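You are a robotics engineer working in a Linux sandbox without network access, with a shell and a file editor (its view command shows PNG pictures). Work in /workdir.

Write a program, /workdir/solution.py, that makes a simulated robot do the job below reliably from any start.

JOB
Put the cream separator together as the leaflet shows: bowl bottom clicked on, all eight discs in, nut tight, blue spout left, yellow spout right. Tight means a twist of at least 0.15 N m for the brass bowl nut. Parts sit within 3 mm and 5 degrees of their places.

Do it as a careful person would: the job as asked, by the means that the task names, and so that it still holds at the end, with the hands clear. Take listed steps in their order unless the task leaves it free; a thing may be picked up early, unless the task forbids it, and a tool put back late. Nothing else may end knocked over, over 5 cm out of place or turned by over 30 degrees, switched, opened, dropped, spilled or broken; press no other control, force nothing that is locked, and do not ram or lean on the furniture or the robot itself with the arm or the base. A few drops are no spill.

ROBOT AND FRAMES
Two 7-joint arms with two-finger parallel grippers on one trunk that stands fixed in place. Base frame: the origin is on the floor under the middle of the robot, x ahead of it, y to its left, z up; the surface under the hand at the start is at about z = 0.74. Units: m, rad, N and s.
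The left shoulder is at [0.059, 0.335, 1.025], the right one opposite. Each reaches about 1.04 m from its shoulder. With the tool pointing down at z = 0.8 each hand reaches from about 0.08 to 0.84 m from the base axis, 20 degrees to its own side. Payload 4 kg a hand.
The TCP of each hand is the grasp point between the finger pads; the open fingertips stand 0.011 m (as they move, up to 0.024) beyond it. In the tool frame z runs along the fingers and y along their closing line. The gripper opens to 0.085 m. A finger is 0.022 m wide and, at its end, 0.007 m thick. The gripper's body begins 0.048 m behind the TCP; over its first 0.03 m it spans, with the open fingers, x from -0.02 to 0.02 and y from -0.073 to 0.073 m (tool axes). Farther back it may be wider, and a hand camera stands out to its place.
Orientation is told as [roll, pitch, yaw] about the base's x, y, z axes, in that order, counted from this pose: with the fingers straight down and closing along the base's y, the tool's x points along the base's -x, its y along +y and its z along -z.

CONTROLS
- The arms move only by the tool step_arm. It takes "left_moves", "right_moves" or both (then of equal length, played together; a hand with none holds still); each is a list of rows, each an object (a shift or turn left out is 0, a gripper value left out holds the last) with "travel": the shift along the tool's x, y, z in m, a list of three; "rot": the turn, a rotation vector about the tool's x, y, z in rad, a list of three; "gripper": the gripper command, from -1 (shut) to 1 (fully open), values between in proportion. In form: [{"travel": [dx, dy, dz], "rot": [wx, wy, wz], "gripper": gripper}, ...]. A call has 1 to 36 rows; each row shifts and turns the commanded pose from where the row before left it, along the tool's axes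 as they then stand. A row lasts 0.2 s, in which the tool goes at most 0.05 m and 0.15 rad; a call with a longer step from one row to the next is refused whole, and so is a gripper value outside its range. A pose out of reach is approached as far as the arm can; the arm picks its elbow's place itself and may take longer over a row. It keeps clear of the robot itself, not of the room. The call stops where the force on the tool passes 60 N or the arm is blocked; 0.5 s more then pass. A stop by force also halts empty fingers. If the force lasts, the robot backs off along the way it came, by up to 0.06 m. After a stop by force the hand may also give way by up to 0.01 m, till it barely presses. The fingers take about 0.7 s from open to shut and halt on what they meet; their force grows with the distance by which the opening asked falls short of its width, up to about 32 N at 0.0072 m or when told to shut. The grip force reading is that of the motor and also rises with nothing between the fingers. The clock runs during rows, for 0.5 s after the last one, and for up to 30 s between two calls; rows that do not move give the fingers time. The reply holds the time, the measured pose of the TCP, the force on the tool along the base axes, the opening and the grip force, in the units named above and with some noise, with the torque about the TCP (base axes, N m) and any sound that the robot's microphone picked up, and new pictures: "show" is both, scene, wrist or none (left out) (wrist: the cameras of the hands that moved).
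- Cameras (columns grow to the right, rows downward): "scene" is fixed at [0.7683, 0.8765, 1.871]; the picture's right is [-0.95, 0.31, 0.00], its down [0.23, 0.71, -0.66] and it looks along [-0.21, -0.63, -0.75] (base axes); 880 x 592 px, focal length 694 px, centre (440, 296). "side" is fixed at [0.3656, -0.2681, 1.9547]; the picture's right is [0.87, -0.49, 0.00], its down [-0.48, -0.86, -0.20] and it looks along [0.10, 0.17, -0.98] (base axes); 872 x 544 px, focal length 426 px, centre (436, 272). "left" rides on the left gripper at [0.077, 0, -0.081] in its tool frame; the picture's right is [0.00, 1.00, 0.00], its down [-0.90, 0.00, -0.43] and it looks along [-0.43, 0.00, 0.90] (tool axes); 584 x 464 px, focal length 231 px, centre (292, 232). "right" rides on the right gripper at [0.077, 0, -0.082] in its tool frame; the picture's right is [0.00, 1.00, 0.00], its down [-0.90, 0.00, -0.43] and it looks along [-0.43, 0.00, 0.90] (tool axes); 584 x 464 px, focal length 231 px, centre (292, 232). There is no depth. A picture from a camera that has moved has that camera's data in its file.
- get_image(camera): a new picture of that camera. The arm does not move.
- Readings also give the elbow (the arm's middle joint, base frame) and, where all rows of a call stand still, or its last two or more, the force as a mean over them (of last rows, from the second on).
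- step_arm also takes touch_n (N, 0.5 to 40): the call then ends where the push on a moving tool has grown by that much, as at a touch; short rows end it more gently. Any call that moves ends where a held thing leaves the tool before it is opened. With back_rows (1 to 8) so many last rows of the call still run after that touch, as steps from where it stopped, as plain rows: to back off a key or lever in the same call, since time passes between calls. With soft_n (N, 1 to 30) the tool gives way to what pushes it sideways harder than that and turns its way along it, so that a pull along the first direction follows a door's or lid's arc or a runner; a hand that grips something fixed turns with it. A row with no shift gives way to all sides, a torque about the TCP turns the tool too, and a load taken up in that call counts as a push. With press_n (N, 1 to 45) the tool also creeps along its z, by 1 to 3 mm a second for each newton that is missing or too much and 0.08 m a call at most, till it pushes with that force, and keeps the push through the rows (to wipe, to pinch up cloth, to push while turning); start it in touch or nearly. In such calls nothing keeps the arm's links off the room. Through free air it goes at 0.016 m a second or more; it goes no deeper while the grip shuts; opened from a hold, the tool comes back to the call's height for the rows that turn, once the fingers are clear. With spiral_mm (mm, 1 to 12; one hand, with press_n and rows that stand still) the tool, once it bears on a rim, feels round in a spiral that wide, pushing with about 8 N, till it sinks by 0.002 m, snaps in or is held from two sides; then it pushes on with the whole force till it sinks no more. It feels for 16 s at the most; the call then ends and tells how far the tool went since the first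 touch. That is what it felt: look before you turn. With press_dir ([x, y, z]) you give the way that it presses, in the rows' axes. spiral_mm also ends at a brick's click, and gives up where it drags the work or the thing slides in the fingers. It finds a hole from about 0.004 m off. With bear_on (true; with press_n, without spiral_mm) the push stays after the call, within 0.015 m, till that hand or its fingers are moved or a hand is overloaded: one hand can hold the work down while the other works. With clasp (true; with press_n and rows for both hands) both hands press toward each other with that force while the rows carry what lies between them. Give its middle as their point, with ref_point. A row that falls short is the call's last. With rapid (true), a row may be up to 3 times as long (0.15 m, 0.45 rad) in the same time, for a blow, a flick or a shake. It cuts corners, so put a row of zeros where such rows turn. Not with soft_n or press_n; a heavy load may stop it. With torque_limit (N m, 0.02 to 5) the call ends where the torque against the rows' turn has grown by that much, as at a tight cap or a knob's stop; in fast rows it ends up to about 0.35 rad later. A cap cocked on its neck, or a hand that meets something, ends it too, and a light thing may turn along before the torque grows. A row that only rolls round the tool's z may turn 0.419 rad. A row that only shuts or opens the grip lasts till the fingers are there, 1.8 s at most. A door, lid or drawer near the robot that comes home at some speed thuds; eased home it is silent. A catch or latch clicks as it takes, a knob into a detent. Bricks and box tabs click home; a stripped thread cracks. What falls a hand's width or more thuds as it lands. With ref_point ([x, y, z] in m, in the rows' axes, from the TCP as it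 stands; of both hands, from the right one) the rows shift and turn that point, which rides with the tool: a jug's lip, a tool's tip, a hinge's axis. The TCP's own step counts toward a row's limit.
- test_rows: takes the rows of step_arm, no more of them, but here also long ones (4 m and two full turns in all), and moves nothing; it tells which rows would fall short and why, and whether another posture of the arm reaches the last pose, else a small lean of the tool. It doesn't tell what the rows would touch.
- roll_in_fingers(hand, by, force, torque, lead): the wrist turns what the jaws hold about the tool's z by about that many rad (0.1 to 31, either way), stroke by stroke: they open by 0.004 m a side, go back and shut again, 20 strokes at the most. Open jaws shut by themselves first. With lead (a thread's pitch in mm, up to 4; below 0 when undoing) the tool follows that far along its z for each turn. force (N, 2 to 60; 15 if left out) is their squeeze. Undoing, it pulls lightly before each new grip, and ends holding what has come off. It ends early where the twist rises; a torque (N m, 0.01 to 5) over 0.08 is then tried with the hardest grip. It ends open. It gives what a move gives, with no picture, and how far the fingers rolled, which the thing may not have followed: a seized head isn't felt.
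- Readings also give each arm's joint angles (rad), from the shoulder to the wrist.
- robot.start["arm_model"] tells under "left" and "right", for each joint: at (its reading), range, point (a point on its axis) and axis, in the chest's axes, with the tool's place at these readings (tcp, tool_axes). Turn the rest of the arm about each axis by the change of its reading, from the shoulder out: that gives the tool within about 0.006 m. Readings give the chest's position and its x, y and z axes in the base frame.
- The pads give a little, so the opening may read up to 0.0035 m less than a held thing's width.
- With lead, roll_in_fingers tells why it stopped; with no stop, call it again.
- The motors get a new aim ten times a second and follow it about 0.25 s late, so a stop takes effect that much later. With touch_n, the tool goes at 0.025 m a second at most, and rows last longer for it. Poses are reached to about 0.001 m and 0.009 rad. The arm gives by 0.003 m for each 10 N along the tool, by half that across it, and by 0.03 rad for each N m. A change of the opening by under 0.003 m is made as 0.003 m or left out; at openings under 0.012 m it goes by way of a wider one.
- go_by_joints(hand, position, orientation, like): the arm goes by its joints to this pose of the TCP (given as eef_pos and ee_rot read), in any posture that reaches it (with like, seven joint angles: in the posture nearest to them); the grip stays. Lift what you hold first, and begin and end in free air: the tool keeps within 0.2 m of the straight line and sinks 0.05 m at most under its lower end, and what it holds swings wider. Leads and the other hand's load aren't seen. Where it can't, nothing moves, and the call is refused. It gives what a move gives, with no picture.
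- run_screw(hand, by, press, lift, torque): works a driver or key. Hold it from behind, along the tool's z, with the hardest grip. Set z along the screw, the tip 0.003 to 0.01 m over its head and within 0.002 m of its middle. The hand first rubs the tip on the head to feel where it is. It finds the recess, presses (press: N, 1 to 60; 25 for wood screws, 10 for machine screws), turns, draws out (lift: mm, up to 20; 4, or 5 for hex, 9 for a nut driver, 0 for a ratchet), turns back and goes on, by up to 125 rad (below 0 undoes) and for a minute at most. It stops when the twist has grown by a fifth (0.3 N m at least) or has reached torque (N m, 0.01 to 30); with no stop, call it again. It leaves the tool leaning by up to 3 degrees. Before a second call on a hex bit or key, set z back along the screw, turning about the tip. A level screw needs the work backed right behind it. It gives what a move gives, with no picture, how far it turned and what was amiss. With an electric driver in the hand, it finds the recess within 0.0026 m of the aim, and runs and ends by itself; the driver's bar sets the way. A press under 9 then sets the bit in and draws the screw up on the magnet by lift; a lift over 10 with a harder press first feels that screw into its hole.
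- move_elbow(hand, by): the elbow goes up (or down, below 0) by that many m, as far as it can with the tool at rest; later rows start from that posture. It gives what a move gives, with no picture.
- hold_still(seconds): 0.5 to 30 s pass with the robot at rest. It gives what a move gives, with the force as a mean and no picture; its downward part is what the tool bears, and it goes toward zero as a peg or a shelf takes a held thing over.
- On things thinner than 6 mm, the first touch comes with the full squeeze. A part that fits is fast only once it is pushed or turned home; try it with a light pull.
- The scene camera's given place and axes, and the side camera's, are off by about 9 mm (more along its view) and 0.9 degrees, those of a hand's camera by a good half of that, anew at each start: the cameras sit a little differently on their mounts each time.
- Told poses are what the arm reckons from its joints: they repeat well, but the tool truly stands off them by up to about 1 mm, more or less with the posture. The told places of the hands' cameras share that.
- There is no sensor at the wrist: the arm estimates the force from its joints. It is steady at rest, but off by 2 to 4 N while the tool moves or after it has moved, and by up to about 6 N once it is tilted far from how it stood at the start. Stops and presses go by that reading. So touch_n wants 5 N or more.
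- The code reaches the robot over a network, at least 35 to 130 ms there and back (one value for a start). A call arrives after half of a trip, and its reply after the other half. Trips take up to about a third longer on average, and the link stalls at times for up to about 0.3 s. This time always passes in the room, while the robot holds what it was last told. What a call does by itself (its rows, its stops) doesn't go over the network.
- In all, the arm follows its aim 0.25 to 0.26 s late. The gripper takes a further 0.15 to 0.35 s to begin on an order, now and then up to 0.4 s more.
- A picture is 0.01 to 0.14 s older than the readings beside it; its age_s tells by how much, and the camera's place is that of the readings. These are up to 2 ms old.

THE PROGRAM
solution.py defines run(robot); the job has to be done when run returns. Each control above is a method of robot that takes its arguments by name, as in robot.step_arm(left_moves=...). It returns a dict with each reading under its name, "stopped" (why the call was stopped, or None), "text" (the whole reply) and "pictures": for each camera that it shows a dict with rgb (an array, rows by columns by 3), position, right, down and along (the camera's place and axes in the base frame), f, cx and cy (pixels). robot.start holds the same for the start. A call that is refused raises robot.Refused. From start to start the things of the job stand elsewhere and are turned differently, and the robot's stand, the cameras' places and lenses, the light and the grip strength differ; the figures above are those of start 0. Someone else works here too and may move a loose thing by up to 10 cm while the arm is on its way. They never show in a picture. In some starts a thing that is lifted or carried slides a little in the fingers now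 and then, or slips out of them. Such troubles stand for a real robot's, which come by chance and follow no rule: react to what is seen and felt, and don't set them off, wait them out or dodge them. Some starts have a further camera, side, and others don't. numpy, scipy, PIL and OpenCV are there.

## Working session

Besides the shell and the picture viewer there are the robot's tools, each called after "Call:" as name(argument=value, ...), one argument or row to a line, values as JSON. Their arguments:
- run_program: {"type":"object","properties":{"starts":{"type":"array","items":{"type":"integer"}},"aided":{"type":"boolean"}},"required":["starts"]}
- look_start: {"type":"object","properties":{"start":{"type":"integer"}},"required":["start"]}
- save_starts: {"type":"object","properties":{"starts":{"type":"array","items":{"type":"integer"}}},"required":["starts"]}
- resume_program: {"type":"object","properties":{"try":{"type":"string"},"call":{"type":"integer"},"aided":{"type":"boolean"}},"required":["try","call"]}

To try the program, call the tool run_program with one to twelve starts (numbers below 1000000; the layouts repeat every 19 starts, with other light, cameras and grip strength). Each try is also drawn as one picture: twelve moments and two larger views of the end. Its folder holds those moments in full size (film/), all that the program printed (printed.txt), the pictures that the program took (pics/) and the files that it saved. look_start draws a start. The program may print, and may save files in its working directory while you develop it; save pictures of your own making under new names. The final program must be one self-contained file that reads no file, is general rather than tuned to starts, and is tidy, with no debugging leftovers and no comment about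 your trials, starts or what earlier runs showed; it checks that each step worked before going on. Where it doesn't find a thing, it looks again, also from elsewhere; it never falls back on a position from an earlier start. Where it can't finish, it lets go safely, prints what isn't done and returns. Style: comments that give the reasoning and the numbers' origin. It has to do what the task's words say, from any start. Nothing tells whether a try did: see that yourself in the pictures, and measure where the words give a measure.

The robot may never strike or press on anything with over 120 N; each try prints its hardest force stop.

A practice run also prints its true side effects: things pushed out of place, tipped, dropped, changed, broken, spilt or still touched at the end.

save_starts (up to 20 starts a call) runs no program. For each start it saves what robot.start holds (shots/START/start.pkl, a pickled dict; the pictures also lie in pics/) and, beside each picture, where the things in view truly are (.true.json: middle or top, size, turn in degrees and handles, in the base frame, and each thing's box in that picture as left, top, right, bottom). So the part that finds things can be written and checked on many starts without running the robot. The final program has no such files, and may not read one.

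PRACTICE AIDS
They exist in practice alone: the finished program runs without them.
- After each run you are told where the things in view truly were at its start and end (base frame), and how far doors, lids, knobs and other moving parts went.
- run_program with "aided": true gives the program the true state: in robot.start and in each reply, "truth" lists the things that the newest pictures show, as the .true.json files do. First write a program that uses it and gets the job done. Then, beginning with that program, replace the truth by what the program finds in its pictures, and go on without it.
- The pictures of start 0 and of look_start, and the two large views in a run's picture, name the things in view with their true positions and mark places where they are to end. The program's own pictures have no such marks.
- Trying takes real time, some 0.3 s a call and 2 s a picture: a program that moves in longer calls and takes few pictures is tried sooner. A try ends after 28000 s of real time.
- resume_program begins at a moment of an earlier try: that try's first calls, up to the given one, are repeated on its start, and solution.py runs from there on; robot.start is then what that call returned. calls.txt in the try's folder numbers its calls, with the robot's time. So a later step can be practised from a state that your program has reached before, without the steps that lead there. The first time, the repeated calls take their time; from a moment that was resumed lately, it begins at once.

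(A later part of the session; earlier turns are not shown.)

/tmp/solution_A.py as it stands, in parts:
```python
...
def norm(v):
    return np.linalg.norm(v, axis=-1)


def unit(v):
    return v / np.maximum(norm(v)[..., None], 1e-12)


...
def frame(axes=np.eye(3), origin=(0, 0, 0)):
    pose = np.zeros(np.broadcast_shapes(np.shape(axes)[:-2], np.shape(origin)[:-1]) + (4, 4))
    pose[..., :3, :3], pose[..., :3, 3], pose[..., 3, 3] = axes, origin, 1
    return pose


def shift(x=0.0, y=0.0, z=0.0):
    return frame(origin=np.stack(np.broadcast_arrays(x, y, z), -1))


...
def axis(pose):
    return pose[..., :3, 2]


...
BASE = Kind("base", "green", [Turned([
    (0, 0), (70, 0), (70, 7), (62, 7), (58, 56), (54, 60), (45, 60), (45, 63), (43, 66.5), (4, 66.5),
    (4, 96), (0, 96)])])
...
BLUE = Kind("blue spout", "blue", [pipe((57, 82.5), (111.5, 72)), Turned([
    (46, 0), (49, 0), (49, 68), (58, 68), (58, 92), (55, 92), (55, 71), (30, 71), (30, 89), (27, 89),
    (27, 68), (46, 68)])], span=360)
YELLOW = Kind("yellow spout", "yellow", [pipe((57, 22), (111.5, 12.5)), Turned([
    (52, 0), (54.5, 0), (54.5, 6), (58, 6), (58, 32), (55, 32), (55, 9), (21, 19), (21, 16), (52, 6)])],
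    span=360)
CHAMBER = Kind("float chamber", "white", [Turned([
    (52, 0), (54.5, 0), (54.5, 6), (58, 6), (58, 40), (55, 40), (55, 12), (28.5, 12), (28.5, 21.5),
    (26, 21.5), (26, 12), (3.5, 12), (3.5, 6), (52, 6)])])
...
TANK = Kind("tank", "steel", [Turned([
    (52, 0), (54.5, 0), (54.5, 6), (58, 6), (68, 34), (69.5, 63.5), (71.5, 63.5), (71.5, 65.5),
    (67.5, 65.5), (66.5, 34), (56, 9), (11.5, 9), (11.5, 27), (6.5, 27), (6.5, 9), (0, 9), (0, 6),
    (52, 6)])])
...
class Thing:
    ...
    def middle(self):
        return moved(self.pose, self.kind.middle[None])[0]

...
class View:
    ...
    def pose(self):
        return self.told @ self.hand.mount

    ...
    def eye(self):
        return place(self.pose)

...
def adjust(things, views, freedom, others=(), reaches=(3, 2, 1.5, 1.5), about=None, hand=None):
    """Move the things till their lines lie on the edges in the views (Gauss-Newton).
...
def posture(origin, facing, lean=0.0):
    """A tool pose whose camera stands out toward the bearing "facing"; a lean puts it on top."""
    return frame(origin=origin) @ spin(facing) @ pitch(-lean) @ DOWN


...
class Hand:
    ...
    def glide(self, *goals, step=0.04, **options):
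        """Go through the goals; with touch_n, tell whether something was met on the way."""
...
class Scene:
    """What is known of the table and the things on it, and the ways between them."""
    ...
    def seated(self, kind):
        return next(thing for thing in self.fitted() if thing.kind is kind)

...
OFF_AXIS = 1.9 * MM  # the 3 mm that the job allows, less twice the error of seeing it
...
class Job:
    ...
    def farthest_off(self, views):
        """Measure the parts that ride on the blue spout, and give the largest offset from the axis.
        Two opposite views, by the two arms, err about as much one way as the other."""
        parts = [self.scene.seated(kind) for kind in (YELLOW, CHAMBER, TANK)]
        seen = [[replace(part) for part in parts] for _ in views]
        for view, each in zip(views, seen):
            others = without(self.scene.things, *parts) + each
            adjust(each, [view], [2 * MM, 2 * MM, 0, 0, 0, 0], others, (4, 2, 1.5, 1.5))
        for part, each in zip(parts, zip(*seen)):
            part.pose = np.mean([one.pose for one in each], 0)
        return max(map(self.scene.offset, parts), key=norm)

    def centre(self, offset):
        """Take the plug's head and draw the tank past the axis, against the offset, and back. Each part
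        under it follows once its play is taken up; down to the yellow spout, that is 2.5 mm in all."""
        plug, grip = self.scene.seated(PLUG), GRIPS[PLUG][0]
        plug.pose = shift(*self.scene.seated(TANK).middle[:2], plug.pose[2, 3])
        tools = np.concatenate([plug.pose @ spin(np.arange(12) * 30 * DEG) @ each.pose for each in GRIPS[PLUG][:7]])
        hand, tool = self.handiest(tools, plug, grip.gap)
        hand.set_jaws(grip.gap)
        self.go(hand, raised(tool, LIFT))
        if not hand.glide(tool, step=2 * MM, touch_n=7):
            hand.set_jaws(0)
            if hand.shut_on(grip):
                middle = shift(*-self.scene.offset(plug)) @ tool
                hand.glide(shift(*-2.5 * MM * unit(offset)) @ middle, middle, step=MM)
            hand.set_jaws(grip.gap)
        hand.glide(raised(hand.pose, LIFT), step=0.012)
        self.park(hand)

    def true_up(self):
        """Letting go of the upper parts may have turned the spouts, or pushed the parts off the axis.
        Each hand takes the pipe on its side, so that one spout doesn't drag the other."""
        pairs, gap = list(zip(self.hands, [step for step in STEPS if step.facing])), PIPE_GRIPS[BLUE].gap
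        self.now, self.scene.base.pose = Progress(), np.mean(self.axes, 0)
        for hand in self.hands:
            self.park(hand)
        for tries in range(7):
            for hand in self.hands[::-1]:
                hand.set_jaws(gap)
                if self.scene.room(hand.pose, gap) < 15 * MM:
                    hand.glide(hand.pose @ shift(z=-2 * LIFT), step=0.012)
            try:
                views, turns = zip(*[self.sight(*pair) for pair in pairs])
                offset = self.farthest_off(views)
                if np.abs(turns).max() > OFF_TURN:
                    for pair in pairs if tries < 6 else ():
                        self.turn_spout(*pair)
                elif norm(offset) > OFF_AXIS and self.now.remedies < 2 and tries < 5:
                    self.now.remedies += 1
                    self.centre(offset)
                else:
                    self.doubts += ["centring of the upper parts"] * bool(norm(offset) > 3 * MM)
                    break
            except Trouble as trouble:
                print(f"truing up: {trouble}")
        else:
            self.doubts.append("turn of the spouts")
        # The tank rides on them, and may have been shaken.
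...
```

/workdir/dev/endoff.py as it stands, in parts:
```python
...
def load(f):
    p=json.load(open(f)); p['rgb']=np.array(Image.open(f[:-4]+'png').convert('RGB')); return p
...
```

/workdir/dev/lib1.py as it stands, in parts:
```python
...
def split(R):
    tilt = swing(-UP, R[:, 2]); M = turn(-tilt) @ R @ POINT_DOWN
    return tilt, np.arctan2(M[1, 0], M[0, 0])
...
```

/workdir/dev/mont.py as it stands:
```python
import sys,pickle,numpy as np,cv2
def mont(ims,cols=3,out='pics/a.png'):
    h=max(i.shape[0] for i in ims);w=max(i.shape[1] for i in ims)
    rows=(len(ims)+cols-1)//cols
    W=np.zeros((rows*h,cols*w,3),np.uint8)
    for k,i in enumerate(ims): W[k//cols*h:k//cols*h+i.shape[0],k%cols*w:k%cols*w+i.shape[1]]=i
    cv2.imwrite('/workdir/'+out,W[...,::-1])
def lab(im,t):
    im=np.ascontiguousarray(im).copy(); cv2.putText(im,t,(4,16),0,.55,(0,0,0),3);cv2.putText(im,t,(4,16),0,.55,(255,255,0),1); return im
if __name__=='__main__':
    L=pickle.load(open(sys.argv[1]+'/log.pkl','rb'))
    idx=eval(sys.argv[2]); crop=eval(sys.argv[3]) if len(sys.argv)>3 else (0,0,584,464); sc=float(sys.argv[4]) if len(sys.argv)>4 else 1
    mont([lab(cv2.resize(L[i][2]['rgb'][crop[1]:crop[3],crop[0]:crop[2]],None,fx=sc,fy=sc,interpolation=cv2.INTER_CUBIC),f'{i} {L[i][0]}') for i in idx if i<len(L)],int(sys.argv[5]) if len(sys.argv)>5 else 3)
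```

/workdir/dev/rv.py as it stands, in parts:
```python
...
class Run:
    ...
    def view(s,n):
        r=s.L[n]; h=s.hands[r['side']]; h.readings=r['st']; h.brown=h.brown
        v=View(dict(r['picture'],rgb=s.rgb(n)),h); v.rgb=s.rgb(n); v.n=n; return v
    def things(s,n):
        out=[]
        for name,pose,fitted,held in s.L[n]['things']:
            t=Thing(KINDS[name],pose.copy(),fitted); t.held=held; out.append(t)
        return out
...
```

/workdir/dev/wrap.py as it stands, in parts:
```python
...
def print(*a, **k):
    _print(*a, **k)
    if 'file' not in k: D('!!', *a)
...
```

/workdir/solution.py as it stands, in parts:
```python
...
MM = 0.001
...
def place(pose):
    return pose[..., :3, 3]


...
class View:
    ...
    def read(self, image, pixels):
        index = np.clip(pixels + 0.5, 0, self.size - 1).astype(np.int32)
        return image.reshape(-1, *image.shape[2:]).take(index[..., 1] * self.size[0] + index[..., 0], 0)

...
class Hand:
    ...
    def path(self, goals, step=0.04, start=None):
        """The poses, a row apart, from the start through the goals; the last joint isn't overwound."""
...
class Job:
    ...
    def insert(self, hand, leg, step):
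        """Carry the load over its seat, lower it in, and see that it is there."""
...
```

View /tmp/o.png

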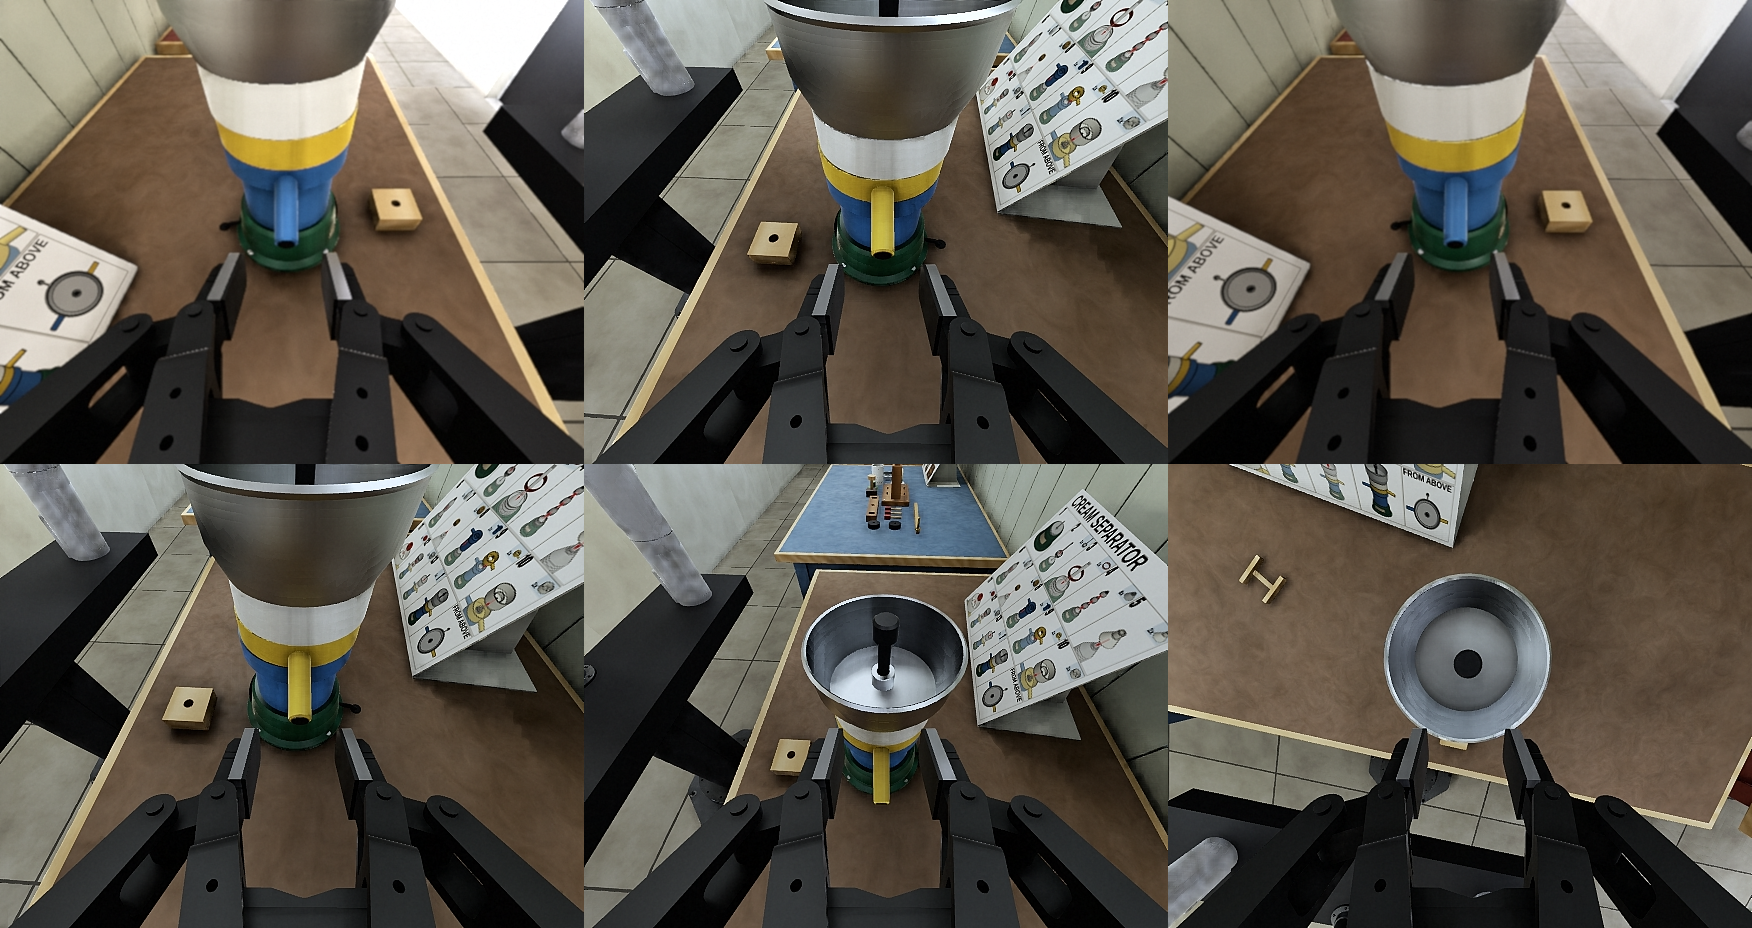

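```bash
cd /workdir; cat > /tmp/ax.py <<'E'
import sys; sys.path.insert(0,'/workdir/dev')
from rv import *
import os
for d in sorted(glob.glob('/workdir/runs/03[69]_*')):
    try: r=Run(os.path.basename(d))
    except Exception as e: print(d,e); continue
    bs=[next((p for n,p,f,h in x['things'] if n=='base'),None) for x in r.L]
    bs=[place(b)[:2]/MM for b in bs if b is not None]
    grid=lambda p: p-(np.round((p-[537.7,-30.4])/50)*50+[537.7,-30.4])
    print(os.path.basename(d),len(bs),'first',grid(bs[0]),'last',grid(bs[-1]),'mean',grid(np.mean(bs,0)), 'self.axes' in open(d+'/solution.py').read())
print(r.L[-1].keys()); print({k:(v if k!='truth' else '...') for k,v in r.L[-1]['st'].items() if k not in('pictures','text','arm_model')}.keys())
E
timeout 100 python3 /tmp/ax.py; python3 - <<'E'
import json,glob
for f in sorted(glob.glob('/workdir/shots/*/pics/*scene.true.json'))[:40]:
    t=json.load(open(f))['things']
    print(f.split('/')[3],[(x['name'],x['centre'],x['size'],x['yaw']) for x in t if 'base' in x['name'] or 'spindle' in x['name']])
E
```

```text
036_start120 55 first [-1.   1.3] last [-0.5  1.8] mean [-0.5  1.4] True
036_start122 42 first [0.4 0.8] last [0.4 1.1] mean [1.4 1.3] True
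036_start125 55 first [0.9 0.7] last [0.7 0.7] mean [0.4 1.2] True
036_start126 50 first [-0.8  0.2] last [-0.7 -0. ] mean [ 0.3 -0.5] True
036_start130 47 first [0.3 0.8] last [0.4 0.6] mean [0.5 1.3] True
036_start136 42 first [-1.  -0.1] last [-1.1  0.3] mean [-0.7  0.8] True
039_start146 174 first [-0.1 -0.3] last [ 0.1 -0.2] mean [ 0.2 -0.1] True
039_start147 155 first [0.6 0.2] last [0.4 0.7] mean [0.3 0.5] True
039_start148 149 first [0.3 0.8] last [0.9 1. ] mean [0.9 0.9] True
039_start149 151 first [-0.  -0.7] last [ 0.9 -0.4] mean [ 0.9 -0.3] True
039_start150 159 first [-1.1 -0.6] last [-0.7 -0.6] mean [-0.6 -0.7] True
039_start151 196 first [-0.1  0.1] last [-1.  -0.2] mean [ 0.3 -0.3] True
039_start152 165 first [0.2 0.4] last [0.8 0.2] mean [0.8 0.3] True
039_start153 111 first [-0.8  0.2] last [-0.1  0.3] mean [-0.3  0.3] True
039_start154 195 first [0. 0.] last [0.5 0.4] mean [0.3 0.4] True
039_start155 144 first [-0.5  0.3] last [0.3 0. ] mean [0.1 0.1] True
039_start156 163 first [ 0.1 -0.4] last [ 0.5 -0.1] mean [ 0.3 -0.1] True
039_start157 151 first [-0.6  0.5] last [-0.3  0.7] mean [-0.5  0.5] True
dict_keys(['side', 'picture', 'st', 'truth', 'by', 'things', 'mount', 'camera', 'brown'])
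dict_keys(['right_eef_pos', 'right_ee_rot', 'right_wrist_force', 'right_moment', 'right_opening', 'right_finger_force', 'right_joint angles', 'right_elbow', "right joints allow a turn about the tool's z of", 'right_mean force'])
0 []
1 []
10 []
11 []
12 []
13 []
14 []
15 []
16 []
17 []
18 []
2 []
3 []
4 []
5 []
6 []
7 []
8 []
9 []
```

```bash
cd /workdir; cat > /tmp/ax2.py <<'E'
import sys; sys.path.insert(0,'/workdir/dev')
from rv import *
import os
for d in sys.argv[1:]:
    r=Run(os.path.basename(d))
    idx=[n for n,x in enumerate(r.L) if 'sight' in str(x['by'])]
    if len(idx)<2: print(d,'no sights',[x['by'] for x in r.L[-3:]]); continue
    grid=lambda p: np.round((p-[537.7,-30.4])/50)*50+[537.7,-30.4]
    tr={}
    for x in r.L[-40:]:
        for t in x['truth'] or []: tr[t['name']]=t
    first=next(place(p)[:2]/MM for x in r.L for n,p,f,h in x['things'] if n=='base')
    g=grid(first)
    print(os.path.basename(d),'survey',first-g,'truth',{k[:9]:(np.array(t['centre'][:2])/MM-g).round(1).tolist() for k,t in tr.items() if np.hypot(*(np.array(t['centre'][:2])/MM-g))<8})
    for pair in zip(idx[0::2],idx[1::2]):
        res=[]
        for n in pair:
            v=r.view(n); T=r.things(n); base=next(t for t in T if t.kind is BASE); bel=place(base.pose)[:2]/MM-g
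            P=[next(t for t in T if t.kind is k) for k in (BASE,BLUE,YELLOW,CHAMBER,TANK)]
            adjust(P,[v],[2*MM,2*MM,0,0,0,0],T,(4,2,1.5,1.5))
            res.append([p.middle[:2]/MM-g for p in P])
        res=np.array(res); m=res.mean(0)
        print('    belief',bel,'base L,R',res[0,0],res[1,0],'| mean base',m[0],'blue',m[1],'yel',m[2],'cham',m[3],'tank',m[4],flush=True)
E
(timeout 100 python3 /tmp/ax2.py runs/039_start14* runs/039_start15[0-3] >/tmp/e1.txt 2>&1 & timeout 100 python3 /tmp/ax2.py runs/039_start15[4-7] runs/036_* > /tmp/e2.txt 2>&1; wait); cat /tmp/e1.txt /tmp/e2.txt
```

```text
039_start146 survey [-0.1 -0.3] truth {'red rubbe': [-0.7, -0.6], 'separator': [0.3, 0.4], 'white top': [0.3, 0.4], 'white flo': [1.3, 0.4], 'red float': [1.3, 0.4], 'steel mil': [1.3, 1.4]}
    belief [ 0.1 -0.2] base L,R [-0.4 -0.4] [-0.4 -0. ] | mean base [-0.4 -0.2] blue [0.3 0.5] yel [0.3 0.7] cham [0.8 0.5] tank [0.8 0.6]
039_start147 survey [0.6 0.2] truth {'red rubbe': [0.3, 0.4], 'separator': [-0.7, -0.6], 'white top': [-0.7, -0.6], 'white flo': [0.3, -0.6], 'red float': [1.3, -0.6], 'steel mil': [0.3, -0.6]}
    belief [0.4 0.7] base L,R [1.3 0.3] [-0.4  1. ] | mean base [0.5 0.6] blue [ 1.2 -0.1] yel [0.9 0.1] cham [0.6 0. ] tank [0.8 0.2]
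039_start148 survey [0.3 0.8] truth {'red rubbe': [0.3, 0.4], 'separator': [1.3, 0.4], 'white top': [0.3, 0.4], 'white flo': [1.3, 0.4], 'red float': [1.3, 0.4], 'steel mil': [1.3, 0.4]}
    belief [0.9 1. ] base L,R [0.6 0.8] [-0.3 -0.1] | mean base [0.2 0.4] blue [1.8 0.3] yel [1.6 0.3] cham [1.2 0.3] tank [1.2 0.4]
039_start149 survey [-0.  -0.7] truth {'red rubbe': [0.3, 0.4], 'separator': [1.3, 0.4], 'white top': [1.3, 0.4], 'white flo': [0.3, -0.6], 'red float': [0.3, -0.6], 'steel mil': [1.3, 0.4]}
    belief [ 0.9 -0.4] base L,R [-1.  -0.4] [ 0.8 -0.6] | mean base [-0.1 -0.5] blue [ 1.8 -0.8] yel [ 1.3 -0.4] cham [ 0.9 -0.6] tank [ 1.3 -0.5]
039_start150 survey [-1.1 -0.6] truth {'red rubbe': [0.3, -0.6], 'separator': [0.3, -0.6], 'white top': [0.3, -0.6], 'white flo': [0.3, -0.6], 'red float': [-0.7, -0.6], 'steel mil': [1.3, -0.6]}
    belief [-0.7 -0.6] base L,R [-1.5 -0.7] [-0.4 -0.9] | mean base [-0.9 -0.8] blue [-0.  -0.8] yel [-0.5 -1.1] cham [-0.6 -1.5] tank [ 0.4 -1.9]
runs/039_start151 no sights ['look_at<search', 'look_at<search', 'look_at<search']
039_start152 survey [0.2 0.4] truth {'red rubbe': [0.3, 0.4], 'separator': [0.3, 0.4], 'white top': [0.3, -0.6], 'white flo': [-0.7, 1.4], 'red float': [-0.7, 1.4], 'steel mil': [-0.7, 0.4]}
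    belief [0.8 0.2] base L,R [ 0.5 -0. ] [1.  0.1] | mean base [0.8 0. ] blue [1.4 0.3] yel [1.3 1.1] cham [0.  1.1] tank [-0.1  1. ]
runs/039_start153 no sights ['take<bring', 'take<bring', 'aim<insert']
039_start154 survey [0. 0.] truth {'red rubbe': [0.3, 0.4], 'separator': [0.3, 0.4], 'white top': [0.3, 0.4], 'white flo': [-0.7, 2.4], 'red float': [-0.7, 1.4], 'steel mil': [-0.7, 1.4]}
    belief [0.5 0.4] base L,R [-0.5  0.4] [ 1.  -0.3] | mean base [0.2 0. ] blue [ 1.1 -0.6] yel [ 0.9 -1.1] cham [-0.3 -0.1] tank [-0.8  1.9]
    belief [0.5 0.4] base L,R [-0.4  0.3] [-0.1  0.3] | mean base [-0.3  0.3] blue [ 1.2 -0.6] yel [ 1.2 -1.3] cham [ 0.8 -2.2] tank [ 0.9 -1.3]
    belief [0.5 0.4] base L,R [-0. -0.] [0.4 0.4] | mean base [0.2 0.2] blue [ 0.5 -0.5] yel [ 0.7 -1.2] cham [ 0.4 -2.1] tank [ 0.5 -1.3]
    belief [0.5 0.4] base L,R [-0.5  0.4] [ 0.4 -0.4] | mean base [-0.1 -0. ] blue [ 0.6 -0.3] yel [ 0.5 -1.3] cham [ 0.2 -2.1] tank [ 0.1 -1.2]
    belief [0.5 0.4] base L,R [0.1 0.1] [-0.2  0.5] | mean base [-0.1  0.3] blue [ 0.3 -0. ] yel [0.5 0.6] cham [-0.   1.6] tank [-0.3  1.8]
039_start155 survey [-0.5  0.3] truth {'red rubbe': [0.3, 0.4], 'separator': [0.3, -0.6], 'white top': [0.3, 0.4], 'white flo': [0.3, 0.4], 'red float': [-0.7, 0.4], 'steel mil': [-0.7, 0.4]}
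    belief [0.3 0. ] base L,R [-0.5 -0. ] [-1.3  0. ] | mean base [-0.9 -0. ] blue [-0.1 -1.5] yel [ 0.6 -1. ] cham [-0.2 -0.3] tank [-1.2 -0.4]
039_start156 survey [ 0.1 -0.4] truth {'red rubbe': [0.3, 1.4], 'separator': [1.3, 0.4], 'white top': [0.3, -0.6], 'white flo': [0.3, 0.4], 'red float': [-0.7, 0.4], 'steel mil': [-0.7, 0.4]}
    belief [ 0.5 -0.1] base L,R [-0.6 -0.6] [ 0.6 -0.9] | mean base [-0.  -0.7] blue [ 1.2 -0.5] yel [ 1.5 -1. ] cham [ 0.3 -0.7] tank [-0.4 -0.7]
039_start157 survey [-0.6  0.5] truth {'red rubbe': [0.3, 0.4], 'separator': [0.3, 0.4], 'white top': [0.3, 0.4], 'white flo': [-0.7, 0.4], 'red float': [-0.7, -0.6], 'steel mil': [-0.7, 0.4]}
    belief [-0.3  0.7] base L,R [-0.6  1.6] [-2.2  0.8] | mean base [-1.4  1.2] blue [0.1 0.4] yel [-1.  -0.2] cham [-1.3  1. ] tank [-1.7 -0.3]
036_start120 survey [-1.   1.3] truth {'white flo': [-0.7, 1.4], 'steel mil': [-0.7, 2.4]}
    belief [-0.5  1.8] base L,R [-1.3  0.6] [-1.4  0.8] | mean base [-1.4  0.7] blue [-0.   0.5] yel [ 0.4 -0.3] cham [-0.   0.2] tank [0.1 0.1]
    belief [-0.5  1.8] base L,R [-0.9  0.5] [-1.4  0.9] | mean base [-1.1  0.7] blue [0.  0.7] yel [0.2 1. ] cham [-0.7  1.6] tank [-0.9  2.3]
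036_start122 survey [0.4 0.8] truth {'white flo': [-0.7, 2.4], 'steel mil': [0.3, 2.4]}
    belief [0.4 1.1] base L,R [0.3 0.2] [0.4 0.7] | mean base [0.3 0.4] blue [0.7 0.3] yel [1.9 0.1] cham [ 1.7 -0.2] tank [ 1.9 -1. ]
    belief [0.4 1.1] base L,R [0.3 0.3] [-0.4  0.4] | mean base [-0.   0.4] blue [0.4 0.8] yel [-0.1  1.5] cham [-0.2  2.5] tank [0.4 2.5]
036_start125 survey [0.9 0.7] truth {'white flo': [-0.7, 1.4], 'steel mil': [-0.7, 0.4]}
    belief [0.7 0.7] base L,R [-0.2  0.4] [-0.  -0.1] | mean base [-0.1  0.1] blue [-0.3  0.8] yel [-0.7  0.5] cham [-0.7  1. ] tank [-0.3  0.4]
    belief [0.7 0.7] base L,R [-0.2  0.4] [0.7 0. ] | mean base [0.3 0.2] blue [-0.1  0.8] yel [-0.6  0.5] cham [-0.7  0.9] tank [-0.1  0.2]
036_start126 survey [-0.8  0.2] truth {'white flo': [1.3, 1.4], 'steel mil': [1.3, 1.4]}
    belief [-0.7 -0. ] base L,R [-1.  -0.1] [ 0.3 -0.9] | mean base [-0.3 -0.5] blue [-0.3 -1.6] yel [ 0.1 -1.2] cham [ 0.8 -1.9] tank [ 1.3 -2.6]
    belief [-0.7 -0. ] base L,R [-2.1 -1. ] [ 0.2 -0.8] | mean base [-0.9 -0.9] blue [-0.4 -1.4] yel [-0.1 -0.6] cham [0.3 0.1] tank [0.5 0.6]
036_start130 survey [0.3 0.8] truth {'white flo': [0.3, 0.4], 'steel mil': [0.3, -0.6]}
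    belief [0.4 0.6] base L,R [0.6 0.5] [-0.4  0.8] | mean base [0.1 0.6] blue [1.4 1.3] yel [1.5 1.7] cham [1.7 1.6] tank [0.9 1.5]
    belief [0.4 0.6] base L,R [0.4 0.5] [-0.5  0.8] | mean base [-0.1  0.6] blue [1.1 1.1] yel [0.9 1.1] cham [0.9 0.3] tank [ 0.7 -0.4]
036_start136 survey [-1.  -0.1] truth {'white flo': [0.3, 0.4], 'steel mil': [-0.7, 0.4]}
    belief [-1.1  0.3] base L,R [-0.5 -0.4] [-0.4 -0.2] | mean base [-0.5 -0.3] blue [ 0.5 -0. ] yel [ 0.4 -0. ] cham [0.3 0.3] tank [-0.7 -0.1]
    belief [-1.1  0.3] base L,R [-0.1  0.1] [-0.9 -0.3] | mean base [-0.5 -0.1] blue [0.3 0.1] yel [ 0.5 -0. ] cham [ 0.4 -0. ] tank [-0.7 -0.2]
```

```bash
cd /workdir; python3 - <<'E'
p='src/7_job.py'; s=open(p).read()
def rep(a,b):
    global s
    assert s.count(a)==1,a
    s=s.replace(a,b)
rep('''        Two opposite views, by the two arms, err about as much one way as the other."""
        parts = [self.scene.seated(kind) for kind in (YELLOW, CHAMBER, TANK)]
        seen = [[replace(part) for part in parts] for _ in views]
''','''        Two opposite views, by the two arms, err about as much one way as the other. The base is
        measured in them too, which takes out what they err in common."""
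        base, riders = self.scene.base, [self.scene.seated(kind) for kind in (YELLOW, CHAMBER, TANK)]
        parts = [base, *riders]
        seen = [[replace(part) for part in parts] for _ in views]
''')
rep('''        for part, each in zip(parts, zip(*seen)):
            part.pose = np.mean([one.pose for one in each], 0)
        return max(map(self.scene.offset, parts), key=norm)
''','''        for part, each in zip(parts, zip(*seen)):  # the base can't have moved, so its old place counts too
            part.pose = np.mean([one.pose for one in each] + [part.pose] * (part is base), 0)
        return max(map(self.scene.offset, riders), key=norm)
''')
rep('''        under it follows once its play is taken up; down to the yellow spout, that is 2.5 mm in all."""
''','''        under it follows once its play is taken up; down to the yellow spout, that is 2.5 mm in all.
        The tank itself lags 1.2 mm behind the fingers, so the way back ends that far past the axis."""
''')
rep('''                hand.glide(shift(*-2.5 * MM * unit(offset)) @ middle, middle, step=MM)
''','''                hand.glide(*frame(origin=np.outer([-2.5 * MM, 1.2 * MM], unit(offset))) @ middle, step=MM)
''')
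rep("        for tries in range(7):\n","        for tries in range(9):\n")
rep("pairs if tries < 6 else ()","pairs if tries < 8 else ()")
rep('''                elif norm(offset) > OFF_AXIS and self.now.remedies < 2 and tries < 5:
                    self.now.remedies += 1
''','''                elif norm(offset) > OFF_AXIS + 0.3 * MM * self.now.remedies and tries < 7:
                    self.now.remedies += 1  # each round asks less, so as not to chase the error of seeing
''')
open(p,'w').write(s)
E
cat dev/build.sh; bash dev/build.sh; diff /tmp/solution_A.py solution.py; python3 -m pyflakes solution.py 2>/dev/null; awk 'length>120' solution.py; grep -n "def base" -B1 -A4 src/6_plans.py; grep -n "def glide" -A22 src/5_arms.py; grep -n "^def frame" -A10 src/1_geometry.py; grep -n "^def without" -A4 src/*.py
cat > /tmp/t.py <<'E'
import sys; sys.path.insert(0,'/workdir/dev')
from rv import *
import os
for d in sys.argv[1:]:
    r=Run(os.path.basename(d))
    idx=[n for n,x in enumerate(r.L) if 'sight' in str(x['by'])]
    for pair in zip(idx[0::2],idx[1::2]):
        views=[r.view(n) for n in pair]; T=r.things(pair[1])
        job=Job.__new__(Job); job.scene=Scene(np.array([[.3,-.7],[.9,-.7],[.9,.7],[.3,.7]]),T)
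        b=place(job.scene.base.pose).copy()
        off=job.farthest_off(views)
        print(d,off/MM,(place(job.scene.base.pose)-b)/MM, np.abs(job.scene.base.pose[:3,:3]@job.scene.base.pose[:3,:3].T-np.eye(3)).max())
offset=off; middle=posture((.5,0,1.),.3,.2)
def g(*goals,step): print([ (place(x)-place(middle))/MM for x in goals],[x.shape for x in goals],[np.abs(x[:3,:3]-middle[:3,:3]).max() for x in goals],unit(offset))
g(*frame(origin=np.outer([-2.5 * MM, 1.2 * MM], unit(offset))) @ middle, step=MM)
E
timeout 100 python3 /tmp/t.py runs/039_start154 runs/039_start148 runs/036_start120 runs/036_start136
```

```text
#!/bin/sh
# usage: build.sh [dev [extra.py]]
cd /workdir
cat src/[1-9]_*.py > solution.py
if [ "$1" = dev ]; then cat dev/wrap.py $2 >> solution.py; fi
python3 -m py_compile solution.py && rm -rf __pycache__
2128,2129c2128,2131
<         Two opposite views, by the two arms, err about as much one way as the other."""
<         parts = [self.scene.seated(kind) for kind in (YELLOW, CHAMBER, TANK)]
---
>         Two opposite views, by the two arms, err about as much one way as the other. The base is
>         measured in them too, which takes out what they err in common."""
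>         base, riders = self.scene.base, [self.scene.seated(kind) for kind in (YELLOW, CHAMBER, TANK)]
>         parts = [base, *riders]
2134,2136c2136,2138
<         for part, each in zip(parts, zip(*seen)):
<             part.pose = np.mean([one.pose for one in each], 0)
<         return max(map(self.scene.offset, parts), key=norm)
---
>         for part, each in zip(parts, zip(*seen)):  # the base can't have moved, so its old place counts too
>             part.pose = np.mean([one.pose for one in each] + [part.pose] * (part is base), 0)
>         return max(map(self.scene.offset, riders), key=norm)
2140c2142,2143
<         under it follows once its play is taken up; down to the yellow spout, that is 2.5 mm in all."""
---
>         under it follows once its play is taken up; down to the yellow spout, that is 2.5 mm in all.
>         The tank itself lags 1.2 mm behind the fingers, so the way back ends that far past the axis."""
2151c2154
<                 hand.glide(shift(*-2.5 * MM * unit(offset)) @ middle, middle, step=MM)
---
>                 hand.glide(*frame(origin=np.outer([-2.5 * MM, 1.2 * MM], unit(offset))) @ middle, step=MM)
2163c2166
<         for tries in range(7):
---
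>         for tries in range(9):
2172c2175
<                     for pair in pairs if tries < 6 else ():
---
>                     for pair in pairs if tries < 8 else ():
2174,2175c2177,2178
<                 elif norm(offset) > OFF_AXIS and self.now.remedies < 2 and tries < 5:
<                     self.now.remedies += 1
---
>                 elif norm(offset) > OFF_AXIS + 0.3 * MM * self.now.remedies and tries < 7:
>                     self.now.remedies += 1  # each round asks less, so as not to chase the error of seeing
158:    def glide(self, *goals, step=0.04, **options):
159-        """Go through the goals; with touch_n, tell whether something was met on the way."""
160-        for _ in range(2):  # after a push, the arm's give makes the first go end short
161-            rows, poses = [], self.path(goals, step)
162-            for row, pose in zip(rows_between(poses), poses[1:]):
163-                # The arm lags, and without a still row it would cut the corner at a goal.
164-                rows += [row, {}] if any(np.allclose(pose, goal) for goal in goals) else [row]
165-            for first in range(0, len(rows), 36):
166-                stop = self.step(rows[first:first + 36], **options)
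167-                if "as was asked" in stop:
168-                    return True
169-                if stop:
170-                    raise Trouble(stop)
171-            if norm(place(self.pose) - place(goals[-1])) < 5 * MM:
172-                return False
173-            goals = goals[-1:]
174-        raise Trouble(f"the {self.side} arm fell short")
175-
176-    def hit(self, goal):
177-        """Go to a near goal, and take out what is left of the way."""
178-        for _ in range(3):
179-            self.glide(goal, step=0.02)
180-            error = inverse(goal) @ self.pose
46:def frame(axes=np.eye(3), origin=(0, 0, 0)):
47-    pose = np.zeros(np.broadcast_shapes(np.shape(axes)[:-2], np.shape(origin)[:-1]) + (4, 4))
48-    pose[..., :3, :3], pose[..., :3, 3], pose[..., 3, 3] = axes, origin, 1
49-    return pose
50-
51-
52-def shift(x=0.0, y=0.0, z=0.0):
53-    return frame(origin=np.stack(np.broadcast_arrays(x, y, z), -1))
54-
55-
56-def raised(pose, height):
src/2_shapes.py:274:def without(things, *some):
src/2_shapes.py-275-    return [other for other in things if other not in some]
src/2_shapes.py-276-
src/2_shapes.py-277-
src/2_shapes.py-278-def as_one(things):
runs/039_start154 [-1.2  1.8  0. ] [-0.1 -0.3  0. ] 1.9229485577889977e-19
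runs/039_start154 [ 0.8 -2.6  0. ] [-0.5 -0.   0. ] 1.9229485577889972e-19
runs/039_start154 [ 0.1 -2.3  0. ] [-0.2 -0.1  0. ] 1.9229485577889972e-19
runs/039_start154 [ 0.  -2.2  0. ] [-0.4 -0.3  0. ] 1.9229485577889972e-19
runs/039_start154 [-0.4  1.5  0. ] [-0.4 -0.   0. ] 1.9229485577889974e-19
runs/039_start148 [ 1.2 -0.3  0. ] [-0.5 -0.4  0. ] 6.850865344293081e-19
runs/036_start120 [ 1.5 -1.4  0. ] [-0.6 -0.7  0. ] 2.093559181710763e-34
runs/036_start120 [0.  1.3 0. ] [-0.4 -0.8  0. ] 1.576139025112181e-34
runs/036_start136 [1.  0.4 0. ] [ 0.4 -0.4  0. ] 9.051151660337133e-35
runs/036_start136 [ 1.2 -0.1  0. ] [ 0.4 -0.3  0. ] 1.729947327758114e-34
[array([-2.5,  0.1,  0. ]), array([ 1.2, -0.1,  0. ])] [(4, 4), (4, 4)] [np.float64(0.0), np.float64(0.0)] [ 1. -0.  0.]
```

```bash
cd /workdir; python3 - <<'E'
from PIL import Image, ImageDraw
import glob,json,os
for s,(a,b) in (('204',(845,965)),):
    fs=sorted([f for f in glob.glob(f'runs/042_start{s}/pics/*.json') if a<=int(os.path.basename(f).split('_')[0])<=b],key=lambda f:int(os.path.basename(f).split('_')[0]))
    print(len(fs))
    M=Image.new('RGB',(300*6,260*5))
    for i,f in enumerate(fs[:30]):
        p=json.load(open(f)); im=Image.open(f[:-4]+'png').convert('RGB').crop((142,100,442,360))
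        ImageDraw.Draw(im).text((3,3),os.path.basename(f)+str([round(x,3) for x in p['position']]),fill=(0,255,0))
        M.paste(im,((i%6)*300,(i//6)*260))
    M.save('/tmp/o.png')
E
grep -n "FLOAT:" src/6_plans.py
```

```text
24
56:    FLOAT: grips(15.6, 30, 14, (0, 15, 30), inset=6, climb=3),
73:    FLOAT: grips(49.6, 63, 6, ANY_LEAN, depth=6),
```

View /tmp/o.png

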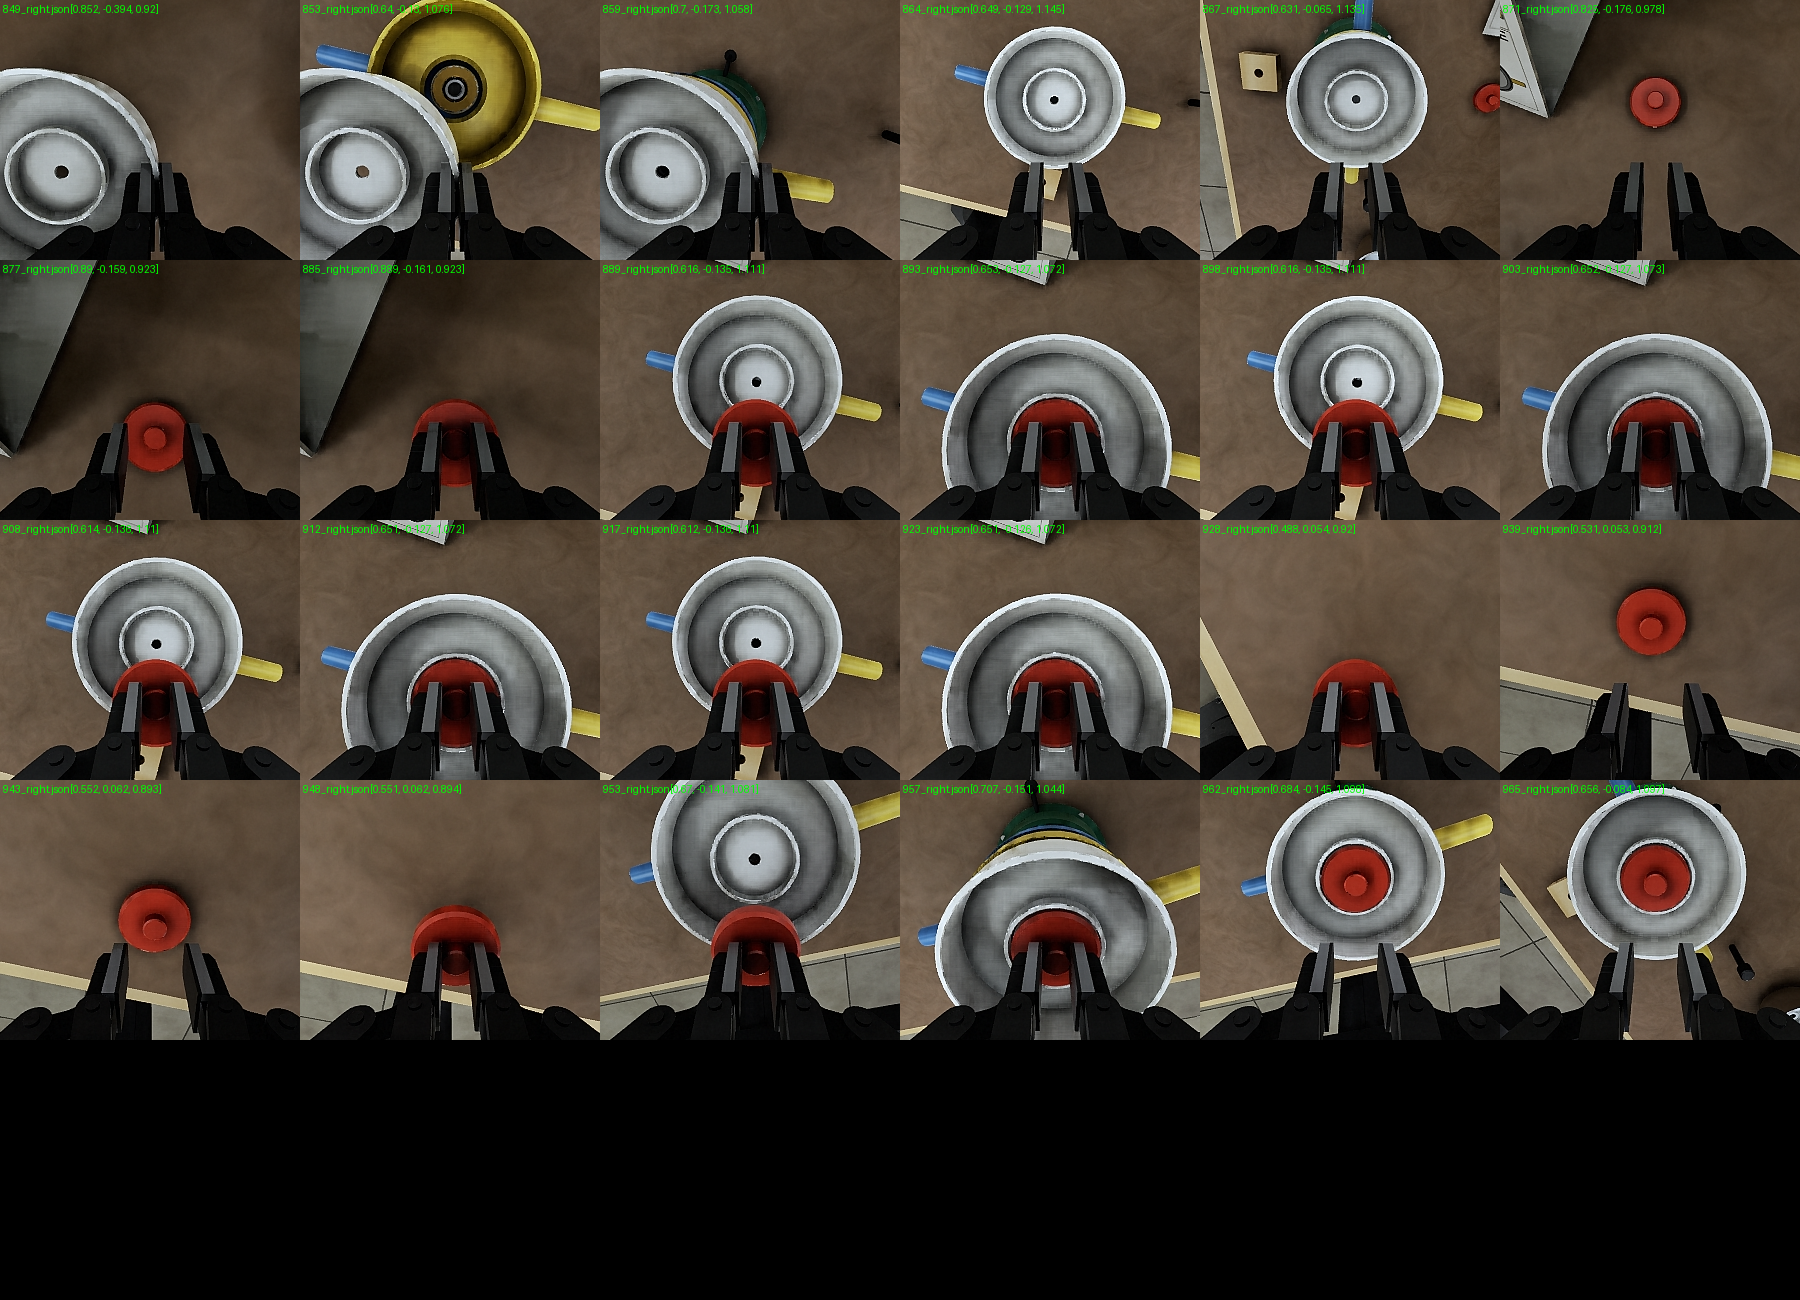

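```bash
cd /workdir; cp solution.py /tmp/solution_B.py; rm -rf /tmp/src_B; cp -r src /tmp/src_B; ls runs | grep -c "start2[12][2-9]"
```

```text
0
```

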